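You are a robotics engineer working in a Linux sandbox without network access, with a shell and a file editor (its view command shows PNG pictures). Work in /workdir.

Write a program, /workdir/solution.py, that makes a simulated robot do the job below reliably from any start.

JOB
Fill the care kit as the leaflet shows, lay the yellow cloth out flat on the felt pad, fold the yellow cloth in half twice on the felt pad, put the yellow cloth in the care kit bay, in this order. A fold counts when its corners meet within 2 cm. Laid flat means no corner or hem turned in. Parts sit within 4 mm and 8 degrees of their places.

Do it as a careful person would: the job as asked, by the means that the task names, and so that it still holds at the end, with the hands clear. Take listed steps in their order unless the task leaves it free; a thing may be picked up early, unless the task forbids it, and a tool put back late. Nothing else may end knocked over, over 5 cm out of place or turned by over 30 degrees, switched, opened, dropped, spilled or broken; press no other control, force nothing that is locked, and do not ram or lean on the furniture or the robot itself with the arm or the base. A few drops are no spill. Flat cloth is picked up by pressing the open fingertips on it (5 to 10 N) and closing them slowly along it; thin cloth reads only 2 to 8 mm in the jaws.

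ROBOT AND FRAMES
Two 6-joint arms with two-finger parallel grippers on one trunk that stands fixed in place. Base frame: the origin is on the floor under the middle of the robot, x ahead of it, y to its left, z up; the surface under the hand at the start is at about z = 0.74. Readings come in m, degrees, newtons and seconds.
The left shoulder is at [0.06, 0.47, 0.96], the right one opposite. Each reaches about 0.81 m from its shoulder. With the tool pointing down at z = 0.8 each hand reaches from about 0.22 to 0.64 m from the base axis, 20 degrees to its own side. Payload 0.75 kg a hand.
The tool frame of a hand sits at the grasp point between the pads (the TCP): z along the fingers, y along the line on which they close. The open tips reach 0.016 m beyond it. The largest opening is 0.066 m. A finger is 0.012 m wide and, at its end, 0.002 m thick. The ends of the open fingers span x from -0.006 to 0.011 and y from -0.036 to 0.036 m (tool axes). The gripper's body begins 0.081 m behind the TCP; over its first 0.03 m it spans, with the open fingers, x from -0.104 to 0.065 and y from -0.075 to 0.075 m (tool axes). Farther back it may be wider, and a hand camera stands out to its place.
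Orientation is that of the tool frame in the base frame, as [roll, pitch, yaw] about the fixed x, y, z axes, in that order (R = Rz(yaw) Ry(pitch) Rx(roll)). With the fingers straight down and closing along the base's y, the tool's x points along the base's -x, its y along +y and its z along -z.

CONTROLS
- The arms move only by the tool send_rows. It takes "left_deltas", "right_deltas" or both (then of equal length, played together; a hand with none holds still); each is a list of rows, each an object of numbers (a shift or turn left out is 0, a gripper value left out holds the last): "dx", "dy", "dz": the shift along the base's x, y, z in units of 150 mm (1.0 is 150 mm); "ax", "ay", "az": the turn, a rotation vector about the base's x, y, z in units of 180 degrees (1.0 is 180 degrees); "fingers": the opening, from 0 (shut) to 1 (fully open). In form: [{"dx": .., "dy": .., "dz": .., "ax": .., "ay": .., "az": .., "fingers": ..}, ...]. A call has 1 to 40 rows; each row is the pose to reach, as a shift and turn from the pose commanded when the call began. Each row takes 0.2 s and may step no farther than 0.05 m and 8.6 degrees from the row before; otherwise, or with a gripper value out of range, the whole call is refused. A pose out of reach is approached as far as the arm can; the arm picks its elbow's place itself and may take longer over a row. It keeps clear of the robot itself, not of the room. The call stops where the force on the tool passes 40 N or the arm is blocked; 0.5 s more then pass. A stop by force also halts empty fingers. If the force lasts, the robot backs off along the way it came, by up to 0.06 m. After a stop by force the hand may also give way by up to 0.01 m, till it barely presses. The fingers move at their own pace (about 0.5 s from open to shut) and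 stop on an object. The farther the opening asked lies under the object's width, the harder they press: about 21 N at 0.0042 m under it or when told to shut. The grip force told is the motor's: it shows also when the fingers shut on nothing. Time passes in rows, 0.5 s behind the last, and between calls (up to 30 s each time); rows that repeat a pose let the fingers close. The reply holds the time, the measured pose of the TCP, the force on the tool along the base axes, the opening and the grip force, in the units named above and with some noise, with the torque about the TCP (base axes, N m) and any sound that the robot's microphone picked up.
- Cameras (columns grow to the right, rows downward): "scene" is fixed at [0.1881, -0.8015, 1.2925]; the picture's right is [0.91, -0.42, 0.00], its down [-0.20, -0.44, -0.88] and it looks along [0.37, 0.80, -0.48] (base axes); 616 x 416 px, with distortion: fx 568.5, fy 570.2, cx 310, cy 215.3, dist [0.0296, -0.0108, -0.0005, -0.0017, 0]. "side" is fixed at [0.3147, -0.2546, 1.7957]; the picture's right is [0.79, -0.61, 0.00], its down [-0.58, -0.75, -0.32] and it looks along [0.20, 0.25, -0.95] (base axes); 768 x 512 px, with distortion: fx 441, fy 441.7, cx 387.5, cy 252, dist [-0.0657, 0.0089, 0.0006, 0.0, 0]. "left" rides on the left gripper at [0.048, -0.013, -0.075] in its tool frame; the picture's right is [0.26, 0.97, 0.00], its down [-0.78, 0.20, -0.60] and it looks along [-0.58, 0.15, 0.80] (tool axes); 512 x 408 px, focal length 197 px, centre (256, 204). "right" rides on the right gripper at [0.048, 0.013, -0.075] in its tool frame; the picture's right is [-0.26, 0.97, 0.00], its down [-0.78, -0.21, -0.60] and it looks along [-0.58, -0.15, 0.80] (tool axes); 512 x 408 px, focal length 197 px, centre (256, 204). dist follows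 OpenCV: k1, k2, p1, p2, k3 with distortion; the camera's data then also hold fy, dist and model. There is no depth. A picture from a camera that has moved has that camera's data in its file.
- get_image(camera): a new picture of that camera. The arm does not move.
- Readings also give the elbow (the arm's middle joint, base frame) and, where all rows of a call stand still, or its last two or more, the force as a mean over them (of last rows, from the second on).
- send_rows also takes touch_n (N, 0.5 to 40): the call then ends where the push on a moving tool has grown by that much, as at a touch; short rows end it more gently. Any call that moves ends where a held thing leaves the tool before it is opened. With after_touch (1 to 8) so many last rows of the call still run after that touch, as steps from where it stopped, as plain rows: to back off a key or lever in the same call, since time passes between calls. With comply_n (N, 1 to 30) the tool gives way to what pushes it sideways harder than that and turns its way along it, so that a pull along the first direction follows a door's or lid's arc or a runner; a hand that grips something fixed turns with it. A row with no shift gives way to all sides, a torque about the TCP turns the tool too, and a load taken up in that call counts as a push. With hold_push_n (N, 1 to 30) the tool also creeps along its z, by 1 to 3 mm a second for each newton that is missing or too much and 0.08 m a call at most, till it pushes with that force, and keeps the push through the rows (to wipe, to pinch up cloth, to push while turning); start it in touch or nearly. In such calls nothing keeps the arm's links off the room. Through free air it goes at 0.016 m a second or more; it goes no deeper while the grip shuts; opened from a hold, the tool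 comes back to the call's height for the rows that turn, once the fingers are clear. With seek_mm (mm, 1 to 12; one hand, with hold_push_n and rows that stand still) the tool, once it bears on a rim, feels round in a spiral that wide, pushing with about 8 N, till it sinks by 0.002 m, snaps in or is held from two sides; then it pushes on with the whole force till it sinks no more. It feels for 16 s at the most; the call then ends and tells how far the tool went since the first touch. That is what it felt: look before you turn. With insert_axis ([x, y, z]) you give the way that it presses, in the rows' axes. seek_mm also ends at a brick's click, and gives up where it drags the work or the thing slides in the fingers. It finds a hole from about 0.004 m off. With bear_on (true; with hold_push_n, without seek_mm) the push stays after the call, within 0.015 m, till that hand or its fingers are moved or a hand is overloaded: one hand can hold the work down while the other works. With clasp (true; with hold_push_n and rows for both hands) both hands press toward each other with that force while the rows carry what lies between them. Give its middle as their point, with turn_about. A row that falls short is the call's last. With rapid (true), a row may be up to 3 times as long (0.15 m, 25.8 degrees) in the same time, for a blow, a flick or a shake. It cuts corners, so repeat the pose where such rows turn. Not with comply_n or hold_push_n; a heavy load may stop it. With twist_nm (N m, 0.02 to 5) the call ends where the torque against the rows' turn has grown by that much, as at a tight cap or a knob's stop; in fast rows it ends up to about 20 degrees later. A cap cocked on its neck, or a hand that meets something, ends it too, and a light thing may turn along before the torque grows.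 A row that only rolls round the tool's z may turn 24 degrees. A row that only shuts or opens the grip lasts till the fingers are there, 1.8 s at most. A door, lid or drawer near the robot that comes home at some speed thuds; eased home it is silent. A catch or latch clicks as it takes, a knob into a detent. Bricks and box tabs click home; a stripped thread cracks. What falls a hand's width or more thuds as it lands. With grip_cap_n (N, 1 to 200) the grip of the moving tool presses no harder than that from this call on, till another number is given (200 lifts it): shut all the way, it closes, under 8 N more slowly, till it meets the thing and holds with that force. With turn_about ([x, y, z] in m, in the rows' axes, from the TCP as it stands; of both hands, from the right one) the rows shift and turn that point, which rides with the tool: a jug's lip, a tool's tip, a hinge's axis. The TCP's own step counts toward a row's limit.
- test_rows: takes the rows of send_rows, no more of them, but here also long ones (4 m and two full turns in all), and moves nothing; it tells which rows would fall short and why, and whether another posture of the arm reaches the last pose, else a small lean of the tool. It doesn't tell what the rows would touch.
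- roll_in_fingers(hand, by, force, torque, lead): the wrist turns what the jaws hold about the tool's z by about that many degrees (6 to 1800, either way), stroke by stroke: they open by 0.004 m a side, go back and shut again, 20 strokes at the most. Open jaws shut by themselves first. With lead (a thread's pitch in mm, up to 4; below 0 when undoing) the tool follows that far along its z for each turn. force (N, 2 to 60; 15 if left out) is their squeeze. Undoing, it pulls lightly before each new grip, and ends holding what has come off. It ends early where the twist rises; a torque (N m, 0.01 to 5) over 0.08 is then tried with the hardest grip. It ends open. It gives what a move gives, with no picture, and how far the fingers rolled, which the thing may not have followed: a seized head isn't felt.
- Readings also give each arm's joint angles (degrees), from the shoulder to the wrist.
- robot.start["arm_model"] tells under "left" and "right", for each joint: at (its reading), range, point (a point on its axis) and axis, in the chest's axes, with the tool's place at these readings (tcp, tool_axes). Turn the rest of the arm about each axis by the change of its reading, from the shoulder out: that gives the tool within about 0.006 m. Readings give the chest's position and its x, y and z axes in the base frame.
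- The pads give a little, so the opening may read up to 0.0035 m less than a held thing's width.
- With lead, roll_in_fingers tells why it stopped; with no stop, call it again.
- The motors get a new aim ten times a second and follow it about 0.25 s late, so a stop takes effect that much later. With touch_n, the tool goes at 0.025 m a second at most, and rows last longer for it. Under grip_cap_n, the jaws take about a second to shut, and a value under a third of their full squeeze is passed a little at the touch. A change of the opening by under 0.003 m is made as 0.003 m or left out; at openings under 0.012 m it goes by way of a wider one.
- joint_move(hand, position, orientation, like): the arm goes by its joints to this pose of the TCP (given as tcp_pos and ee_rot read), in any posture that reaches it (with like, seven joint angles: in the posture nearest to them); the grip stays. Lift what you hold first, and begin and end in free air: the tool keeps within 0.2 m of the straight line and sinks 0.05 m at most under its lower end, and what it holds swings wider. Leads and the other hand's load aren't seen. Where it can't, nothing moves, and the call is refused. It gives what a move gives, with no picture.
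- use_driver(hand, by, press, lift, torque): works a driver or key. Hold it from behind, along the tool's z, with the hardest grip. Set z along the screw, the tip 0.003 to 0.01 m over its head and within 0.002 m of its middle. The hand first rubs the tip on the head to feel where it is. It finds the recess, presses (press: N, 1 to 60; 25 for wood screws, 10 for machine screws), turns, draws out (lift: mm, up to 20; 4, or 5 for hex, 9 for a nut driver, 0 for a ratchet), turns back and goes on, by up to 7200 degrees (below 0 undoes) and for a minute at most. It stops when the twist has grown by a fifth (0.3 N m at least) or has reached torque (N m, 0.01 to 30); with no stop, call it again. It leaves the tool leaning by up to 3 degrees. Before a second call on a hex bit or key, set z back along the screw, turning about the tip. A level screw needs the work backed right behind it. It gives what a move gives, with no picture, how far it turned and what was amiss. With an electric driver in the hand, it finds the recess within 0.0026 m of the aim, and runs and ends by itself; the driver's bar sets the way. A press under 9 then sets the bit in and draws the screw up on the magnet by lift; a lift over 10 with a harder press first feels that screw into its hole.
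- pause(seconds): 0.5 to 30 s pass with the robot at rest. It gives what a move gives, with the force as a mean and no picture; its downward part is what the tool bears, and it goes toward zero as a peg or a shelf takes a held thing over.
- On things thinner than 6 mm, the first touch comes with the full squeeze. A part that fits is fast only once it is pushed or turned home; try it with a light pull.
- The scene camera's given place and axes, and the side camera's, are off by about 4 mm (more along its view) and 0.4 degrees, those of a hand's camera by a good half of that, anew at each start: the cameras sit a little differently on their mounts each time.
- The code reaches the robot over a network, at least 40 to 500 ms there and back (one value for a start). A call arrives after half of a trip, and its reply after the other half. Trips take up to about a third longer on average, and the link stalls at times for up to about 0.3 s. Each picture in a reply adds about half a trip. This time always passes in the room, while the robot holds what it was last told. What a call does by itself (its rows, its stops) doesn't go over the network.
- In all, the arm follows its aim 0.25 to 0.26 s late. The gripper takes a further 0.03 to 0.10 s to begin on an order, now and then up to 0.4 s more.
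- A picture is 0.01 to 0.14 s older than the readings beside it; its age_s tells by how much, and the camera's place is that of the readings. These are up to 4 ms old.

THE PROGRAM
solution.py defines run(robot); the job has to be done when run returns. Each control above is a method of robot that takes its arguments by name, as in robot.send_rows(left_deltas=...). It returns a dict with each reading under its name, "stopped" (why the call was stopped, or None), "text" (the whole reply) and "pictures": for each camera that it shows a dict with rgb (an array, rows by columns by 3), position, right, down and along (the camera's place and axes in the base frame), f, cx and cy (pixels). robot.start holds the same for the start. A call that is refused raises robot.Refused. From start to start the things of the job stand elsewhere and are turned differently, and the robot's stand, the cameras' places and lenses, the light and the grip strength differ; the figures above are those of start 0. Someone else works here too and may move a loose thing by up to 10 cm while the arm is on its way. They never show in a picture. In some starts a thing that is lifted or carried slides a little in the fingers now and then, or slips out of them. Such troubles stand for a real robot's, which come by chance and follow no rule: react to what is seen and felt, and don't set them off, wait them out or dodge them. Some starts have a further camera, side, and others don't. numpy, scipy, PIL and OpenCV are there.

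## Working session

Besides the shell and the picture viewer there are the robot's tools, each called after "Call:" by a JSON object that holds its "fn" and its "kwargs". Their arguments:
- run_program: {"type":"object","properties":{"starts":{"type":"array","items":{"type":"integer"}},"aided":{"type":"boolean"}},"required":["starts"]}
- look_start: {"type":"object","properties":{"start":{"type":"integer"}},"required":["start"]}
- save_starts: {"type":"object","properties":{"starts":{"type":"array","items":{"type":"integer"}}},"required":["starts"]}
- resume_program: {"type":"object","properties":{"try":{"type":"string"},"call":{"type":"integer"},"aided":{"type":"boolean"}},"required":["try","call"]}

Start 0 reads:
clock: 0.0
left_tcp_pos: [0.3395, 0.0963, 1.0274]
left_ee_rot: [179.3, -0.5, 179.8]
left_contact_force: [-0.4, -0.3, -0.8]
left_wrist_torque: [0.06, 0.03, 0.02]
left_finger_gap: 0.066
left_finger_force: 0.2
left_joint angles: [53.2, 22.6, 0.0, 65.0, 0.0, 93.4, 52.9]
left_elbow: [0.162, 0.334, 1.214]
right_tcp_pos: [0.324, -0.1405, 1.0485]
right_ee_rot: [-179.3, -0.6, -179.8]
right_contact_force: [0.5, -0.6, -0.2]
right_wrist_torque: [0.0, -0.01, 0.0]
right_finger_gap: 0.066
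right_finger_force: 0.1
right_joint angles: [51.3, 13.0, 0.0, 75.2, 0.0, 92.8, 51.1]
right_elbow: [0.1389, -0.372, 1.2391]
chest position: [-0.0001, -0.0, 0.9601]
chest axes: [[1.0, 0.0, 0.0], [0.0, 1.0, 0.0], [0.0, 0.0, 1.0]]
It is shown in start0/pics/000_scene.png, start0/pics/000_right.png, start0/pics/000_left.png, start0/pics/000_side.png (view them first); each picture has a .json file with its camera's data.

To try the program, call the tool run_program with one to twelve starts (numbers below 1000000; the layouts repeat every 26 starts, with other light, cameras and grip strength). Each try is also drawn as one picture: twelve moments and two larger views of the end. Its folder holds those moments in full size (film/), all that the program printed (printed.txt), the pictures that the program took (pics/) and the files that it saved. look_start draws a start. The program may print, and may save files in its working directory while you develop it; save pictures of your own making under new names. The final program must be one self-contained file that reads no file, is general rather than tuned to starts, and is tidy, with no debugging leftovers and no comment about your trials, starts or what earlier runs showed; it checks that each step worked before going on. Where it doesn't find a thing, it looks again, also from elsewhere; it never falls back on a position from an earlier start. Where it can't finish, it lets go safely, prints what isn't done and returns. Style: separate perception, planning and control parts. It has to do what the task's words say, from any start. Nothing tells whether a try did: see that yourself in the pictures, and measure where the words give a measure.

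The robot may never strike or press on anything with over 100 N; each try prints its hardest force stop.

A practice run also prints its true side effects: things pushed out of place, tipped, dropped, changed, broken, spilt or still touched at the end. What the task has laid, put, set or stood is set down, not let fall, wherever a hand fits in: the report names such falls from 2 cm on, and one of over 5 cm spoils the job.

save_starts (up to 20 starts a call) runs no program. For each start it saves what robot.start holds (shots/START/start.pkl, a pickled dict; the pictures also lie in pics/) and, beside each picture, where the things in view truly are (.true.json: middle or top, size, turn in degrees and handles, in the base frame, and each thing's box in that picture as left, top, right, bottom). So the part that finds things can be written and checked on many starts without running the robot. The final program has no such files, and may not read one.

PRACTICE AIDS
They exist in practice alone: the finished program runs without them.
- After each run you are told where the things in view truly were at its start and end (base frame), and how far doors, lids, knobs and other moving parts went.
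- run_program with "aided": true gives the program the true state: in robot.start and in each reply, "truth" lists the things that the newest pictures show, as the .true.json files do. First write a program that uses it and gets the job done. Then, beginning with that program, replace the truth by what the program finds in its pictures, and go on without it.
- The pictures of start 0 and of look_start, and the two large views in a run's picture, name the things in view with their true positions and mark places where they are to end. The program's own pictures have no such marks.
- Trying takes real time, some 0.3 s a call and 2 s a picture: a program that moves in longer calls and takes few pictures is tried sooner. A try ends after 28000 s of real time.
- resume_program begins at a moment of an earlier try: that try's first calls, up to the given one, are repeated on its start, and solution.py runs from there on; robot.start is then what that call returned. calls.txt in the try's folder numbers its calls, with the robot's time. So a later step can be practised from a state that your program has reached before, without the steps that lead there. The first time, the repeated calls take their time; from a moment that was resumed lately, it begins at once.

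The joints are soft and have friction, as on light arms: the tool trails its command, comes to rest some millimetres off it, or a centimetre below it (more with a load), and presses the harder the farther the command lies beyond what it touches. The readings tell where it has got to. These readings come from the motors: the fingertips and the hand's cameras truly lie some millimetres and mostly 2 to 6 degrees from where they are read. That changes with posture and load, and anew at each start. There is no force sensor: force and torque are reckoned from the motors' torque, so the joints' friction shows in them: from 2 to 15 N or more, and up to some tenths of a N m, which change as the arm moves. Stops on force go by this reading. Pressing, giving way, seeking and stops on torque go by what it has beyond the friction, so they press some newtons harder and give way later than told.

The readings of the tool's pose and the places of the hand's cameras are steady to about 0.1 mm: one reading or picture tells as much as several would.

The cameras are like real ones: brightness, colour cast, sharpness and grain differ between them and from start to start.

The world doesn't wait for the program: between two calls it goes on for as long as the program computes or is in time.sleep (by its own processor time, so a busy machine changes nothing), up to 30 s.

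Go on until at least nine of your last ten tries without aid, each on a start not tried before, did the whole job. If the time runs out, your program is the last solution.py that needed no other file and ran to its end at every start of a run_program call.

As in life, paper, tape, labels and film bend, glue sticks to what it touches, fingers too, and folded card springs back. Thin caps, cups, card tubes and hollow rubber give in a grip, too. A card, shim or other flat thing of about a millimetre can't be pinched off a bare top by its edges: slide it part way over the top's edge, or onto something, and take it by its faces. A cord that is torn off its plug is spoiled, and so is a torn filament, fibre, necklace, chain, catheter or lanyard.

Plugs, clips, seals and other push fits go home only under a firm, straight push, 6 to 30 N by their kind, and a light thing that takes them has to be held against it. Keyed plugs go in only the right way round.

```bash
cd /workdir; ls -laR . | head -50; for f in start0/pics/*.json; do echo $f; cat $f; echo; done; nproc; free -g; python3 -c "import cv2, scipy, numpy, sys; print(cv2.__version__, scipy.__version__, numpy.__version__, sys.version)"
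```

```text
.:
total 16
drwxr-xr-x  4 agent agent 4096 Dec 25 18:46 .
drwxr-xr-x 22 root  root  4096 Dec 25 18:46 ..
drwxr-xr-x  2 agent agent 4096 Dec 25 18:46 pics
drwxr-xr-x  3 agent agent 4096 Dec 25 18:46 start0

./pics:
total 8
drwxr-xr-x 2 agent agent 4096 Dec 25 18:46 .
drwxr-xr-x 4 agent agent 4096 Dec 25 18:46 ..

./start0:
total 12
drwxr-xr-x 3 agent agent 4096 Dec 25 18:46 .
drwxr-xr-x 4 agent agent 4096 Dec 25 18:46 ..
drwxr-xr-x 2 agent agent 4096 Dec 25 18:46 pics

./start0/pics:
total 1588
drwxr-xr-x 2 agent agent   4096 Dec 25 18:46 .
drwxr-xr-x 3 agent agent   4096 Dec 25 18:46 ..
-rw-r--r-- 1 agent agent    196 Jan  1  1970 000_left.json
-rw-r--r-- 1 agent agent 292023 Jan  1  1970 000_left.png
-rw-r--r-- 1 agent agent    198 Jan  1  1970 000_right.json
-rw-r--r-- 1 agent agent 299822 Jan  1  1970 000_right.png
-rw-r--r-- 1 agent agent    278 Jan  1  1970 000_scene.json
-rw-r--r-- 1 agent agent 415690 Jan  1  1970 000_scene.png
-rw-r--r-- 1 agent agent    273 Jan  1  1970 000_side.json
-rw-r--r-- 1 agent agent 583057 Jan  1  1970 000_side.png
start0/pics/000_left.json
{"position": [0.2928, 0.0833, 1.1021], "right": [-0.2515, 0.9678, 0.0151], "down": [0.782, 0.194, 0.5923], "along": [0.5703, 0.1607, -0.8056], "f": 196.7, "cx": 256.0, "cy": 204.0, "age_s": 0.025}
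start0/pics/000_right.json
{"position": [0.2765, -0.126, 1.1248], "right": [0.253, 0.9673, -0.0142], "down": [0.7818, -0.1957, 0.592], "along": [0.5699, -0.1609, -0.8058], "f": 196.7, "cx": 256.0, "cy": 204.0, "age_s": 0.039}
start0/pics/000_scene.json
{"position": [0.1881, -0.8015, 1.2925], "right": [0.9086, -0.4176, 0.0], "down": [-0.2017, -0.4388, -0.8756], "along": [0.3657, 0.7956, -0.483], "f": 568.5, "cx": 310.0, "cy": 215.3, "fy": 570.2, "dist": [0.0296, -0.0108, -0.0005, -0.0017, 0], "model": "radial", "age_s": 0.044}
start0/pics/000_side.json
{"position": [0.3147, -0.2546, 1.7957], "right": [0.792, -0.6105, 0.0], "down": [-0.5784, -0.7503, -0.3202], "along": [0.1955, 0.2536, -0.9473], "f": 441.0, "cx": 387.5, "cy": 252.0, "fy": 441.7, "dist": [-0.0657, 0.0089, 0.0006, 0.0, 0], "model": "radial", "age_s": 0.036}
2
               total        used        free      shared  buff/cache   available
Mem:               3           0           3           0           0           3
Swap:              0           0           0
4.12.0 1.16.1 2.3.5 3.13.15 (main, Aug  5 2026, 12:25:43) [GCC 15.3.0]
```

View /workdir/start0/pics/000_scene.png

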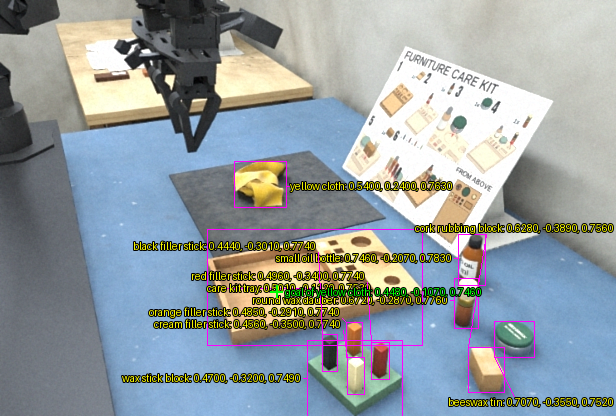

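View /workdir/start0/pics/000_side.png

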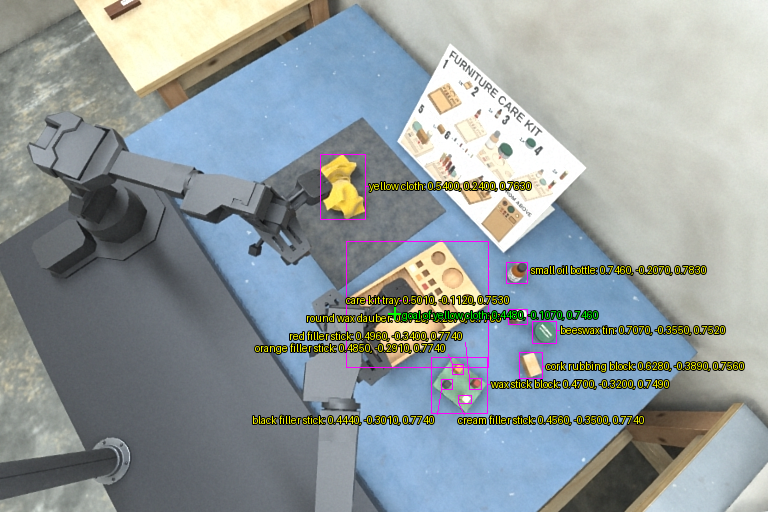

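View /workdir/start0/pics/000_left.png

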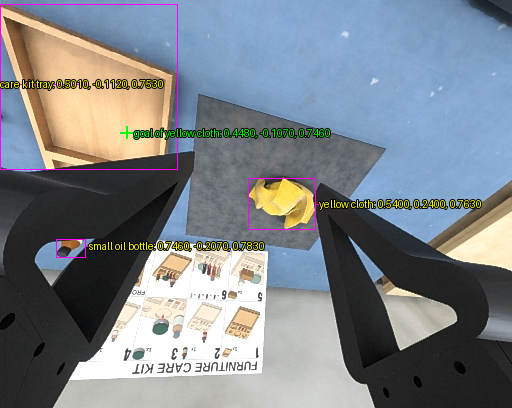

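View /workdir/start0/pics/000_right.png

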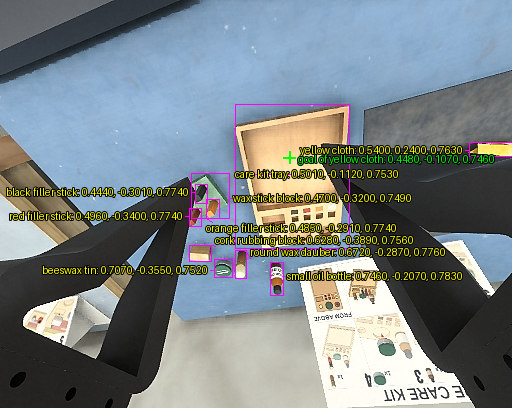

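Call:
{"fn": "save_starts", "kwargs": {"starts": [0,1,2,3,4,5,6,7,8,9,10,11,12]}}

```text
shots/0: start.pkl, pics/000_scene.true.json, pics/000_right.true.json, pics/000_left.true.json, pics/000_side.true.json
shots/1: start.pkl, pics/000_scene.true.json, pics/000_right.true.json, pics/000_left.true.json, pics/000_side.true.json
shots/2: start.pkl, pics/000_scene.true.json, pics/000_right.true.json, pics/000_left.true.json, pics/000_side.true.json
shots/3: start.pkl, pics/000_scene.true.json, pics/000_right.true.json, pics/000_left.true.json, pics/000_side.true.json
shots/4: start.pkl, pics/000_scene.true.json, pics/000_right.true.json, pics/000_left.true.json, pics/000_side.true.json
shots/5: start.pkl, pics/000_scene.true.json, pics/000_right.true.json, pics/000_left.true.json, pics/000_side.true.json
shots/6: start.pkl, pics/000_scene.true.json, pics/000_right.true.json, pics/000_left.true.json, pics/000_side.true.json
shots/7: start.pkl, pics/000_scene.true.json, pics/000_right.true.json, pics/000_left.true.json, pics/000_side.true.json
shots/8: start.pkl, pics/000_scene.true.json, pics/000_right.true.json, pics/000_left.true.json, pics/000_side.true.json
shots/9: start.pkl, pics/000_scene.true.json, pics/000_right.true.json, pics/000_left.true.json, pics/000_side.true.json
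shots/10: start.pkl, pics/000_scene.true.json, pics/000_right.true.json, pics/000_left.true.json, pics/000_side.true.json
shots/11: start.pkl, pics/000_scene.true.json, pics/000_right.true.json, pics/000_left.true.json, pics/000_side.true.json
shots/12: start.pkl, pics/000_scene.true.json, pics/000_right.true.json, pics/000_left.true.json, pics/000_side.true.json
```

```bash
cd /workdir; ls -la shots/0 shots/0/pics shots/1/pics; cat shots/0/pics/000_side.true.json; echo; python3 -c "
import pickle
s=pickle.load(open('shots/0/start.pkl','rb'))
for k,v in s.items():
    if k=='pictures':
        for c,p in v.items(): print(c,{a:(b if a!='rgb' else b.shape) for a,b in p.items()})
    else: print(k,':',v)
"
```

```text
shots/0:
total 3144
drwxr-xr-x  3 agent agent    4096 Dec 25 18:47 .
drwxr-xr-x 15 agent agent    4096 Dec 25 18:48 ..
drwxr-xr-x  2 agent agent    4096 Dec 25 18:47 pics
-rw-r--r--  1 agent agent 3207052 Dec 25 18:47 start.pkl

shots/0/pics:
total 1608
drwxr-xr-x 2 agent agent   4096 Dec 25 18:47 .
drwxr-xr-x 3 agent agent   4096 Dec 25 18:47 ..
-rw-r--r-- 1 agent agent    196 Jan  1  1970 000_left.json
-rw-r--r-- 1 agent agent 299843 Jan  1  1970 000_left.png
-rw-r--r-- 1 agent agent   2078 Jan  1  1970 000_left.true.json
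-rw-r--r-- 1 agent agent    198 Jan  1  1970 000_right.json
-rw-r--r-- 1 agent agent 294465 Jan  1  1970 000_right.png
-rw-r--r-- 1 agent agent   2287 Jan  1  1970 000_right.true.json
-rw-r--r-- 1 agent agent    278 Jan  1  1970 000_scene.json
-rw-r--r-- 1 agent agent 415451 Jan  1  1970 000_scene.png
-rw-r--r-- 1 agent agent   2316 Jan  1  1970 000_scene.true.json
-rw-r--r-- 1 agent agent    273 Jan  1  1970 000_side.json
-rw-r--r-- 1 agent agent 588076 Jan  1  1970 000_side.png
-rw-r--r-- 1 agent agent   2316 Jan  1  1970 000_side.true.json

shots/1/pics:
total 1584
drwxr-xr-x 2 agent agent   4096 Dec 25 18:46 .
drwxr-xr-x 3 agent agent   4096 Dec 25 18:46 ..
-rw-r--r-- 1 agent agent    197 Jan  1  1970 000_left.json
-rw-r--r-- 1 agent agent 311800 Jan  1  1970 000_left.png
-rw-r--r-- 1 agent agent   2082 Jan  1  1970 000_left.true.json
-rw-r--r-- 1 agent agent    201 Jan  1  1970 000_right.json
-rw-r--r-- 1 agent agent 315450 Jan  1  1970 000_right.png
-rw-r--r-- 1 agent agent   2290 Jan  1  1970 000_right.true.json
-rw-r--r-- 1 agent agent    279 Jan  1  1970 000_scene.json
-rw-r--r-- 1 agent agent 345566 Jan  1  1970 000_scene.png
-rw-r--r-- 1 agent agent   2320 Jan  1  1970 000_scene.true.json
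-rw-r--r-- 1 agent agent    270 Jan  1  1970 000_side.json
-rw-r--r-- 1 agent agent 594058 Jan  1  1970 000_side.png
-rw-r--r-- 1 agent agent   2320 Jan  1  1970 000_side.true.json
{"time_s": 0.0, "things": [{"name": "care kit tray", "centre": [0.501, -0.112, 0.753], "size": [0.192, 0.3, 0.026], "yaw": -95.0, "tilt": 0, "foot_top_z": [0.74, 0.766], "box": [346, 241, 488, 367]}, {"name": "small oil bottle", "centre": [0.746, -0.207, 0.783], "size": [0.034, 0.034, 0.086], "yaw": -114.0, "tilt": 0, "foot_top_z": [0.74, 0.826], "box": [506, 262, 527, 283]}, {"name": "beeswax tin", "centre": [0.707, -0.355, 0.752], "size": [0.051, 0.051, 0.024], "yaw": -89.0, "tilt": 0, "foot_top_z": [0.74, 0.764], "box": [532, 321, 556, 343]}, {"name": "round wax dauber", "centre": [0.672, -0.287, 0.776], "size": [0.027, 0.027, 0.073], "yaw": -94.0, "tilt": 0, "foot_top_z": [0.74, 0.813], "box": [508, 309, 527, 324]}, {"name": "cork rubbing block", "centre": [0.628, -0.389, 0.756], "size": [0.05, 0.028, 0.032], "yaw": -110.0, "tilt": 0, "foot_top_z": [0.74, 0.772], "box": [519, 352, 542, 378]}, {"name": "cream filler stick", "centre": [0.456, -0.35, 0.774], "size": [0.014, 0.014, 0.056], "yaw": -77.0, "tilt": 0, "foot_top_z": [0.746, 0.802], "box": [458, 395, 471, 403]}, {"name": "orange filler stick", "centre": [0.485, -0.291, 0.774], "size": [0.014, 0.014, 0.056], "yaw": -77.0, "tilt": 0, "foot_top_z": [0.746, 0.802], "box": [452, 364, 463, 374]}, {"name": "red filler stick", "centre": [0.496, -0.34, 0.774], "size": [0.014, 0.014, 0.056], "yaw": -77.0, "tilt": 0, "foot_top_z": [0.746, 0.802], "box": [469, 378, 481, 389]}, {"name": "black filler stick", "centre": [0.444, -0.301, 0.774], "size": [0.014, 0.014, 0.056], "yaw": -77.0, "tilt": 0, "foot_top_z": [0.746, 0.802], "box": [441, 379, 452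, 389]}, {"name": "yellow cloth", "centre": [0.54, 0.24, 0.763], "corners": [[0.48, 0.21, 0.769], [0.56, 0.159, 0.744], [0.612, 0.332, 0.748], [0.536, 0.326, 0.748]], "top_z": 0.796, "own_corners": [[0.505, 0.229, 0.744], [0.56, 0.159, 0.744], [0.48, 0.21, 0.769], [0.612, 0.332, 0.748]], "lies_open": 0.2, "box": [320, 154, 365, 219]}, {"name": "felt pad", "top": [0.555, 0.215, 0.743], "size": [0.37, 0.35], "yaw": -90.0}, {"name": "care kit bay", "top": [0.448, -0.107, 0.746], "size": [0.174, 0.174], "yaw": -95.0}, {"name": "wax stick block", "centre": [0.47, -0.32, 0.749], "size": [0.096, 0.08, 0.018], "yaw": -77.0, "tilt": 0, "foot_top_z": [0.74, 0.758], "box": [431, 357, 487, 413]}]}
stopped : None
text : clock: 0.0
left_tcp_pos: [0.3395, 0.0963, 1.0274]
left_ee_rot: [179.3, -0.5, 179.8]
left_contact_force: [-0.4, -0.3, -0.8]
left_wrist_torque: [0.06, 0.03, 0.02]
left_finger_gap: 0.066
left_finger_force: 0.2
left_joint angles: [53.2, 22.6, 0.0, 65.0, 0.0, 93.4, 52.9]
left_elbow: [0.162, 0.334, 1.214]
right_tcp_pos: [0.324, -0.1405, 1.0485]
right_ee_rot: [-179.3, -0.6, -179.8]
right_contact_force: [0.5, -0.6, -0.2]
right_wrist_torque: [0.0, -0.01, 0.0]
right_finger_gap: 0.066
right_finger_force: 0.1
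right_joint angles: [51.3, 13.0, 0.0, 75.2, 0.0, 92.8, 51.1]
right_elbow: [0.1389, -0.372, 1.2391]
chest position: [-0.0001, -0.0, 0.9601]
chest axes: [[1.0, 0.0, 0.0], [0.0, 1.0, 0.0], [0.0, 0.0, 1.0]]
clock : 0.0
left_tcp_pos : [0.3395, 0.0963, 1.0274]
left_ee_rot : [179.3, -0.5, 179.8]
left_contact_force : [-0.4, -0.3, -0.8]
left_wrist_torque : [0.06, 0.03, 0.02]
left_finger_gap : 0.066
left_finger_force : 0.2
left_joint angles : [53.2, 22.6, 0.0, 65.0, 0.0, 93.4, 52.9]
left_elbow : [0.162, 0.334, 1.214]
right_tcp_pos : [0.324, -0.1405, 1.0485]
right_ee_rot : [-179.3, -0.6, -179.8]
right_contact_force : [0.5, -0.6, -0.2]
right_wrist_torque : [0.0, -0.01, 0.0]
right_finger_gap : 0.066
right_finger_force : 0.1
right_joint angles : [51.3, 13.0, 0.0, 75.2, 0.0, 92.8, 51.1]
right_elbow : [0.1389, -0.372, 1.2391]
chest position : [-0.0001, -0.0, 0.9601]
chest axes : [[1.0, 0.0, 0.0], [0.0, 1.0, 0.0], [0.0, 0.0, 1.0]]
scene {'position': array([ 0.1881, -0.8015,  1.2925]), 'right': array([ 0.9086, -0.4176,  0.    ]), 'down': array([-0.2017, -0.4388, -0.8756]), 'along': array([ 0.3657,  0.7956, -0.483 ]), 'f': 568.5, 'cx': 310.0, 'cy': 215.3, 'fy': 570.2, 'dist': array([ 0.0296, -0.0108, -0.0005, -0.0017,  0.    ]), 'model': 'radial', 'age_s': 0.044, 'rgb': (416, 616, 3)}
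right {'position': array([ 0.2765, -0.126 ,  1.1248]), 'right': array([ 0.253 ,  0.9673, -0.0142]), 'down': array([ 0.7818, -0.1957,  0.592 ]), 'along': array([ 0.5699, -0.1609, -0.8058]), 'f': 196.7, 'cx': 256.0, 'cy': 204.0, 'age_s': 0.039, 'rgb': (408, 512, 3)}
left {'position': array([0.2928, 0.0833, 1.1021]), 'right': array([-0.2515,  0.9678,  0.0151]), 'down': array([0.782 , 0.194 , 0.5923]), 'along': array([ 0.5703,  0.1607, -0.8056]), 'f': 196.7, 'cx': 256.0, 'cy': 204.0, 'age_s': 0.025, 'rgb': (408, 512, 3)}
side {'position': array([ 0.3147, -0.2546,  1.7957]), 'right': array([ 0.792 , -0.6105,  0.    ]), 'down': array([-0.5784, -0.7503, -0.3202]), 'along': array([ 0.1955,  0.2536, -0.9473]), 'f': 441.0, 'cx': 387.5, 'cy': 252.0, 'fy': 441.7, 'dist': array([-0.0657,  0.0089,  0.0006,  0.    ,  0.    ]), 'model': 'radial', 'age_s': 0.036, 'rgb': (512, 768, 3)}
arm_model : {'left': {'at': [53.22, 22.56, 0.0, 64.98, 0.04, 93.38, 52.93], 'range': [[-175.0, 175.0], [-104.0, 70.0], [0.0, 0.0], [2.0, 178.0], [-175.0, 175.0], [-105.0, 126.0], [-175.0, 175.0]], 'point': [[0.06, 0.47, -0.048], [0.06, 0.47, 0.0], [0.06, 0.47, 0.0], [0.1619, 0.3338, 0.2542], [0.2815, 0.1737, 0.2627], [0.3413, 0.0937, 0.267], [0.3403, 0.095, 0.1623]], 'axis': [[0.0, 0.0, -1.0], [0.8009, 0.5988, 0.0], [0.0, 0.0, 0.0], [0.8009, 0.5988, 0.0], [-0.5982, 0.8002, -0.0428], [0.8009, 0.5987, -0.0006], [0.0102, -0.0125, 0.9999]], 'slides': [False, False, False, False, False, False, False], 'tcp': [0.3394, 0.0962, 0.0673], 'tool_axes': [[-0.9999, 0.0041, 0.0094], [0.0043, 0.9999, 0.0125], [-0.0094, 0.0125, -0.9999]]}, 'right': {'at': [51.32, 13.04, 0.0, 75.16, 0.01, 92.76, 51.09], 'range': [[-175.0, 175.0], [-104.0, 70.0], [0.0, 0.0], [2.0, 178.0], [-175.0, 175.0], [-105.0, 126.0], [-175.0, 175.0]], 'point':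 [[0.06, -0.47, -0.0481], [0.06, -0.47, 0.0], [0.06, -0.47, 0.0], [0.1386, -0.3719, 0.2788], [0.2635, -0.2158, 0.2851], [0.3259, -0.1378, 0.2882], [0.3248, -0.1391, 0.1835]], 'axis': [[0.0, 0.0, 1.0], [-0.7807, 0.6249, 0.0], [0.0, 0.0, 0.0], [-0.7807, 0.6249, 0.0], [0.6246, 0.7803, 0.0314], [-0.7807, 0.6249, 0.0001], [-0.0105, -0.013, -0.9999]], 'slides': [False, False, False, False, False, False, False], 'tcp': [0.3239, -0.1404, 0.0885], 'tool_axes': [[-0.9999, -0.0033, 0.0098], [-0.0034, 0.9999, -0.013], [-0.0097, -0.013, -0.9999]]}}
```

Call:
{"fn": "save_starts", "kwargs": {"starts": [13,14,15,16,17,18,19,20,21,22,23,24,25]}}

```text
shots/13: start.pkl, pics/000_scene.true.json, pics/000_right.true.json, pics/000_left.true.json, pics/000_side.true.json
shots/14: start.pkl, pics/000_scene.true.json, pics/000_right.true.json, pics/000_left.true.json, pics/000_side.true.json
shots/15: start.pkl, pics/000_scene.true.json, pics/000_right.true.json, pics/000_left.true.json, pics/000_side.true.json
shots/16: start.pkl, pics/000_scene.true.json, pics/000_right.true.json, pics/000_left.true.json, pics/000_side.true.json
shots/17: start.pkl, pics/000_scene.true.json, pics/000_right.true.json, pics/000_left.true.json, pics/000_side.true.json
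shots/18: start.pkl, pics/000_scene.true.json, pics/000_right.true.json, pics/000_left.true.json, pics/000_side.true.json
shots/19: start.pkl, pics/000_scene.true.json, pics/000_right.true.json, pics/000_left.true.json, pics/000_side.true.json
shots/20: start.pkl, pics/000_scene.true.json, pics/000_right.true.json, pics/000_left.true.json, pics/000_side.true.json
shots/21: start.pkl, pics/000_scene.true.json, pics/000_right.true.json, pics/000_left.true.json, pics/000_side.true.json
shots/22: start.pkl, pics/000_scene.true.json, pics/000_right.true.json, pics/000_left.true.json, pics/000_side.true.json
shots/23: start.pkl, pics/000_scene.true.json, pics/000_right.true.json, pics/000_left.true.json, pics/000_side.true.json
shots/24: start.pkl, pics/000_scene.true.json, pics/000_right.true.json, pics/000_left.true.json, pics/000_side.true.json
shots/25: start.pkl, pics/000_scene.true.json, pics/000_right.true.json, pics/000_left.true.json, pics/000_side.true.json
```

```bash
cd /workdir; mkdir -p dev view; cat > dev/common.py <<'E'
import pickle, json, numpy as np, cv2, glob, os
def load(s):
    return pickle.load(open(f'/workdir/shots/{s}/start.pkl','rb'))
def truth(s):
    d={}
    for f in glob.glob(f'/workdir/shots/{s}/pics/*.true.json'):
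        for t in json.load(open(f))['things']: d[t['name']]=t
    return d
def save(name,rgb): cv2.imwrite(f'/workdir/view/{name}.png',cv2.cvtColor(np.ascontiguousarray(rgb),cv2.COLOR_RGB2BGR))
def sheet(ims,cols,size=None):
    if size: ims=[cv2.resize(i,size,interpolation=cv2.INTER_AREA) for i in ims]
    h=max(i.shape[0] for i in ims); w=max(i.shape[1] for i in ims)
    rows=(len(ims)+cols-1)//cols
    out=np.zeros((rows*h,cols*w,3),np.uint8)
    for k,i in enumerate(ims):
        if i.ndim==2: i=np.dstack([i]*3)
        out[(k//cols)*h:(k//cols)*h+i.shape[0],(k%cols)*w:(k%cols)*w+i.shape[1]]=i
    return out
E
cd dev; python3 -c "
from common import *
for s in range(26):
    st=load(s); t=truth(s)
    print('==',s,list(st['pictures']), st['pictures']['scene']['position'], st['pictures']['scene']['rgb'].shape, st['pictures']['scene']['f'], st['arm_model']['left']['point'][1], st['chest position'])
    if s<4:
      for n,v in t.items(): print('   ',n,{k:x for k,x in v.items() if k not in('name','box','tilt')})
ims=[]
for s in range(12):
    im=load(s)['pictures']['scene']['rgb'].copy(); cv2.putText(im,str(s),(5,25),0,1,(255,0,0),2); ims.append(im)
save('scenes0',sheet(ims,3))
"
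```

```text
== 0 ['scene', 'right', 'left', 'side'] [ 0.1881 -0.8015  1.2925] (416, 616, 3) 568.5 [0.06, 0.47, 0.0] [-0.0001, -0.0, 0.9601]
    care kit tray {'centre': [0.501, -0.112, 0.753], 'size': [0.192, 0.3, 0.026], 'yaw': -95.0, 'foot_top_z': [0.74, 0.766]}
    small oil bottle {'centre': [0.746, -0.207, 0.783], 'size': [0.034, 0.034, 0.086], 'yaw': -114.0, 'foot_top_z': [0.74, 0.826]}
    beeswax tin {'centre': [0.707, -0.355, 0.752], 'size': [0.051, 0.051, 0.024], 'yaw': -89.0, 'foot_top_z': [0.74, 0.764]}
    round wax dauber {'centre': [0.672, -0.287, 0.776], 'size': [0.027, 0.027, 0.073], 'yaw': -94.0, 'foot_top_z': [0.74, 0.813]}
    cork rubbing block {'centre': [0.628, -0.389, 0.756], 'size': [0.05, 0.028, 0.032], 'yaw': -110.0, 'foot_top_z': [0.74, 0.772]}
    cream filler stick {'centre': [0.456, -0.35, 0.774], 'size': [0.014, 0.014, 0.056], 'yaw': -77.0, 'foot_top_z': [0.746, 0.802]}
    orange filler stick {'centre': [0.485, -0.291, 0.774], 'size': [0.014, 0.014, 0.056], 'yaw': -77.0, 'foot_top_z': [0.746, 0.802]}
    red filler stick {'centre': [0.496, -0.34, 0.774], 'size': [0.014, 0.014, 0.056], 'yaw': -77.0, 'foot_top_z': [0.746, 0.802]}
    black filler stick {'centre': [0.444, -0.301, 0.774], 'size': [0.014, 0.014, 0.056], 'yaw': -77.0, 'foot_top_z': [0.746, 0.802]}
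    yellow cloth {'centre': [0.54, 0.24, 0.763], 'corners': [[0.48, 0.21, 0.769], [0.56, 0.159, 0.744], [0.612, 0.332, 0.748], [0.536, 0.326, 0.748]], 'top_z': 0.796, 'own_corners': [[0.505, 0.229, 0.744], [0.56, 0.159, 0.744], [0.48, 0.21, 0.769], [0.612, 0.332, 0.748]], 'lies_open': 0.2}
    felt pad {'top': [0.555, 0.215, 0.743], 'size': [0.37, 0.35], 'yaw': -90.0}
    care kit bay {'top': [0.448, -0.107, 0.746], 'size': [0.174, 0.174], 'yaw': -95.0}
    wax stick block {'centre': [0.47, -0.32, 0.749], 'size': [0.096, 0.08, 0.018], 'yaw': -77.0, 'foot_top_z': [0.74, 0.758]}
== 1 ['scene', 'right', 'left', 'side'] [0.0248 1.0903 1.2706] (416, 616, 3) 568.5 [0.06, 0.47, 0.0] [0.0002, 0.0, 0.9601]
    care kit tray {'centre': [0.507, -0.142, 0.753], 'size': [0.192, 0.3, 0.026], 'yaw': -90.0, 'foot_top_z': [0.74, 0.766]}
    small oil bottle {'centre': [0.735, -0.321, 0.783], 'size': [0.034, 0.034, 0.086], 'yaw': -107.0, 'foot_top_z': [0.74, 0.826]}
    beeswax tin {'centre': [0.681, -0.426, 0.752], 'size': [0.051, 0.051, 0.024], 'yaw': -116.0, 'foot_top_z': [0.74, 0.764]}
    round wax dauber {'centre': [0.59, -0.329, 0.776], 'size': [0.027, 0.027, 0.073], 'yaw': -96.0, 'foot_top_z': [0.74, 0.813]}
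    cork rubbing block {'centre': [0.611, -0.442, 0.756], 'size': [0.05, 0.028, 0.032], 'yaw': -103.0, 'foot_top_z': [0.74, 0.772]}
    cream filler stick {'centre': [0.459, -0.397, 0.774], 'size': [0.014, 0.014, 0.056], 'yaw': -86.0, 'foot_top_z': [0.746, 0.802]}
    orange filler stick {'centre': [0.497, -0.344, 0.774], 'size': [0.014, 0.014, 0.056], 'yaw': -86.0, 'foot_top_z': [0.746, 0.802]}
    red filler stick {'centre': [0.501, -0.394, 0.774], 'size': [0.014, 0.014, 0.056], 'yaw': -86.0, 'foot_top_z': [0.746, 0.802]}
    black filler stick {'centre': [0.455, -0.347, 0.774], 'size': [0.014, 0.014, 0.056], 'yaw': -86.0, 'foot_top_z': [0.746, 0.802]}
    yellow cloth {'centre': [0.539, 0.19, 0.763], 'corners': [[0.48, 0.16, 0.769], [0.56, 0.109, 0.744], [0.612, 0.282, 0.748], [0.536, 0.276, 0.748]], 'top_z': 0.796, 'own_corners': [[0.505, 0.179, 0.744], [0.56, 0.109, 0.744], [0.48, 0.16, 0.769], [0.612, 0.282, 0.748]], 'lies_open': 0.2}
    felt pad {'top': [0.555, 0.165, 0.743], 'size': [0.37, 0.35], 'yaw': -90.0}
    care kit bay {'top': [0.453, -0.143, 0.746], 'size': [0.174, 0.174], 'yaw': -90.0}
    wax stick block {'centre': [0.478, -0.37, 0.749], 'size': [0.096, 0.08, 0.018], 'yaw': -86.0, 'foot_top_z': [0.74, 0.758]}
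== 2 ['scene', 'right', 'left', 'side'] [-0.0208  1.1532  1.235 ] (416, 616, 3) 568.5 [0.06, 0.47, 0.0] [0.0, 0.0, 0.96]
    care kit tray {'centre': [0.493, -0.066, 0.753], 'size': [0.192, 0.3, 0.026], 'yaw': -86.0, 'foot_top_z': [0.74, 0.766]}
    small oil bottle {'centre': [0.761, -0.21, 0.783], 'size': [0.034, 0.034, 0.086], 'yaw': -106.0, 'foot_top_z': [0.74, 0.826]}
    beeswax tin {'centre': [0.686, -0.246, 0.752], 'size': [0.051, 0.051, 0.024], 'yaw': -94.0, 'foot_top_z': [0.74, 0.764]}
    round wax dauber {'centre': [0.613, -0.239, 0.776], 'size': [0.027, 0.027, 0.073], 'yaw': -73.0, 'foot_top_z': [0.74, 0.813]}
    cork rubbing block {'centre': [0.578, -0.328, 0.756], 'size': [0.05, 0.028, 0.032], 'yaw': -51.0, 'foot_top_z': [0.74, 0.772]}
    cream filler stick {'centre': [0.425, -0.289, 0.774], 'size': [0.014, 0.014, 0.056], 'yaw': -64.0, 'foot_top_z': [0.746, 0.802]}
    orange filler stick {'centre': [0.44, -0.225, 0.774], 'size': [0.014, 0.014, 0.056], 'yaw': -64.0, 'foot_top_z': [0.746, 0.802]}
    red filler stick {'centre': [0.462, -0.27, 0.774], 'size': [0.014, 0.014, 0.056], 'yaw': -64.0, 'foot_top_z': [0.746, 0.802]}
    black filler stick {'centre': [0.403, -0.244, 0.774], 'size': [0.014, 0.014, 0.056], 'yaw': -64.0, 'foot_top_z': [0.746, 0.802]}
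    yellow cloth {'centre': [0.54, 0.29, 0.763], 'corners': [[0.48, 0.26, 0.769], [0.56, 0.209, 0.744], [0.612, 0.382, 0.748], [0.536, 0.376, 0.748]], 'top_z': 0.796, 'own_corners': [[0.505, 0.279, 0.744], [0.56, 0.209, 0.744], [0.48, 0.26, 0.769], [0.612, 0.382, 0.748]], 'lies_open': 0.2}
    felt pad {'top': [0.555, 0.265, 0.743], 'size': [0.37, 0.35], 'yaw': -90.0}
    care kit bay {'top': [0.439, -0.07, 0.746], 'size': [0.174, 0.174], 'yaw': -86.0}
== 3 ['scene', 'right', 'left', 'side'] [0.3817 1.0038 1.1614] (416, 616, 3) 454.9 [0.06, 0.47, 0.0] [-0.0001, 0.0001, 0.96]
    care kit tray {'centre': [0.575, 0.036, 0.753], 'size': [0.192, 0.3, 0.026], 'yaw': -89.0, 'foot_top_z': [0.74, 0.766]}
    small oil bottle {'centre': [0.692, -0.1, 0.783], 'size': [0.034, 0.034, 0.086], 'yaw': -89.0, 'foot_top_z': [0.74, 0.826]}
    beeswax tin {'centre': [0.664, -0.165, 0.752], 'size': [0.051, 0.051, 0.024], 'yaw': -72.0, 'foot_top_z': [0.74, 0.764]}
    round wax dauber {'centre': [0.494, -0.097, 0.776], 'size': [0.027, 0.027, 0.073], 'yaw': -114.0, 'foot_top_z': [0.74, 0.813]}
    cork rubbing block {'centre': [0.558, -0.234, 0.756], 'size': [0.05, 0.028, 0.032], 'yaw': -62.0, 'foot_top_z': [0.74, 0.772]}
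    cream filler stick {'centre': [0.345, -0.166, 0.774], 'size': [0.014, 0.014, 0.056], 'yaw': -97.0, 'foot_top_z': [0.746, 0.802]}
    orange filler stick {'centre': [0.392, -0.121, 0.774], 'size': [0.014, 0.014, 0.056], 'yaw': -97.0, 'foot_top_z': [0.746, 0.802]}
    red filler stick {'centre': [0.387, -0.171, 0.774], 'size': [0.014, 0.014, 0.056], 'yaw': -97.0, 'foot_top_z': [0.746, 0.802]}
    black filler stick {'centre': [0.351, -0.116, 0.774], 'size': [0.014, 0.014, 0.056], 'yaw': -97.0, 'foot_top_z': [0.746, 0.802]}
    yellow cloth {'centre': [0.54, 0.39, 0.763], 'corners': [[0.48, 0.36, 0.769], [0.56, 0.309, 0.744], [0.612, 0.482, 0.748], [0.536, 0.476, 0.748]], 'top_z': 0.796, 'own_corners': [[0.505, 0.379, 0.744], [0.56, 0.309, 0.744], [0.48, 0.36, 0.769], [0.612, 0.482, 0.748]], 'lies_open': 0.2}
    felt pad {'top': [0.555, 0.365, 0.743], 'size': [0.37, 0.35], 'yaw': -90.0}
    care kit bay {'top': [0.521, 0.035, 0.746], 'size': [0.174, 0.174], 'yaw': -89.0}
    blue marking crayon {'centre': [0.31, -0.97, 0.748], 'size': [0.09, 0.016, 0.017], 'yaw': -90.0, 'foot_top_z': [0.74, 0.757]}
== 4 ['scene', 'right', 'left', 'side'] [-0.1338 -0.9437  1.2472] (416, 616, 3) 568.5 [0.06, 0.47, 0.0] [-0.0, 0.0, 0.9601]
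== 5 ['scene', 'right', 'left', 'side'] [ 0.1113 -0.7909  1.0958] (416, 616, 3) 568.5 [0.06, 0.47, 0.0] [0.0, -0.0, 0.9599]
== 6 ['scene', 'right', 'left', 'side'] [ 0.1785 -0.8451  1.1416] (416, 616, 3) 568.5 [0.06, 0.47, 0.0] [0.0001, -0.0001, 0.96]
== 7 ['scene', 'right', 'left', 'side'] [0.3812 0.8391 1.1095] (416, 616, 3) 493.3 [0.06, 0.47, 0.0] [0.0, 0.0001, 0.9599]
== 8 ['scene', 'right', 'left', 'side'] [0.4144 0.9072 1.1464] (416, 616, 3) 458.2 [0.06, 0.47, 0.0] [-0.0001, -0.0, 0.9599]
== 9 ['scene', 'right', 'left', 'side'] [0.1291 0.9472 1.2225] (416, 616, 3) 470.1 [0.06, 0.47, 0.0] [0.0001, -0.0, 0.96]
== 10 ['scene', 'right', 'left', 'side'] [-0.1374  1.094   1.2696] (416, 616, 3) 568.5 [0.06, 0.47, 0.0] [0.0002, 0.0001, 0.96]
== 11 ['scene', 'right', 'left', 'side'] [0.0485 1.1603 1.1765] (416, 616, 3) 568.5 [0.06, 0.47, 0.0] [0.0001, 0.0, 0.9601]
== 12 ['scene', 'right', 'left', 'side'] [0.2132 1.1999 1.2842] (416, 616, 3) 568.5 [0.06, 0.47, 0.0] [-0.0, 0.0001, 0.96]
== 13 ['scene', 'right', 'left', 'side'] [ 0.0205 -0.7143  1.0616] (416, 616, 3) 568.5 [0.06, 0.47, 0.0] [-0.0, -0.0, 0.96]
== 14 ['scene', 'right', 'left', 'side'] [ 0.0259 -0.7497  1.0921] (416, 616, 3) 568.5 [0.06, 0.47, 0.0] [0.0002, 0.0, 0.96]
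== 15 ['scene', 'right', 'left', 'side'] [-0.024  -1.0946  1.1262] (416, 616, 3) 568.5 [0.06, 0.47, 0.0] [0.0, 0.0, 0.96]
== 16 ['scene', 'right', 'left', 'side'] [0.2175 0.8582 1.2736] (416, 616, 3) 447.1 [0.06, 0.47, 0.0] [-0.0002, -0.0003, 0.9599]
== 17 ['scene', 'right', 'left', 'side'] [-0.6843  0.9459  1.6523] (416, 616, 3) 568.5 [0.06, 0.47, 0.0] [0.0001, 0.0, 0.9598]
== 18 ['scene', 'right', 'left', 'side'] [0.2392 0.9447 1.1757] (416, 616, 3) 543.5 [0.06, 0.47, 0.0] [0.0001, -0.0001, 0.96]
== 19 ['scene', 'right', 'left', 'side'] [-0.1405  0.6201  1.2128] (416, 616, 3) 568.5 [0.06, 0.47, 0.0] [0.0, -0.0001, 0.96]
== 20 ['scene', 'right', 'left', 'side'] [0.0287 1.172  1.3061] (416, 616, 3) 568.5 [0.06, 0.47, 0.0] [0.0002, 0.0001, 0.96]
== 21 ['scene', 'right', 'left', 'side'] [0.357  0.9346 1.0572] (416, 616, 3) 489.1 [0.06, 0.47, 0.0] [-0.0, 0.0001, 0.9601]
== 22 ['scene', 'right', 'left', 'side'] [0.2758 0.8536 1.109 ] (416, 616, 3) 479.1 [0.06, 0.47, 0.0] [0.0, 0.0, 0.9602]
== 23 ['scene', 'right', 'left', 'side'] [ 0.0965 -0.8281  1.1282] (416, 616, 3) 568.5 [0.06, 0.47, 0.0] [-0.0001, -0.0001, 0.96]
== 24 ['scene', 'right', 'left', 'side'] [0.0631 0.7355 1.0766] (416, 616, 3) 516.1 [0.06, 0.47, 0.0] [-0.0, 0.0, 0.9601]
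== 25 ['scene', 'right', 'left', 'side'] [0.2276 1.0975 1.3515] (416, 616, 3) 568.5 [0.06, 0.47, 0.0] [0.0002, -0.0001, 0.96]
```

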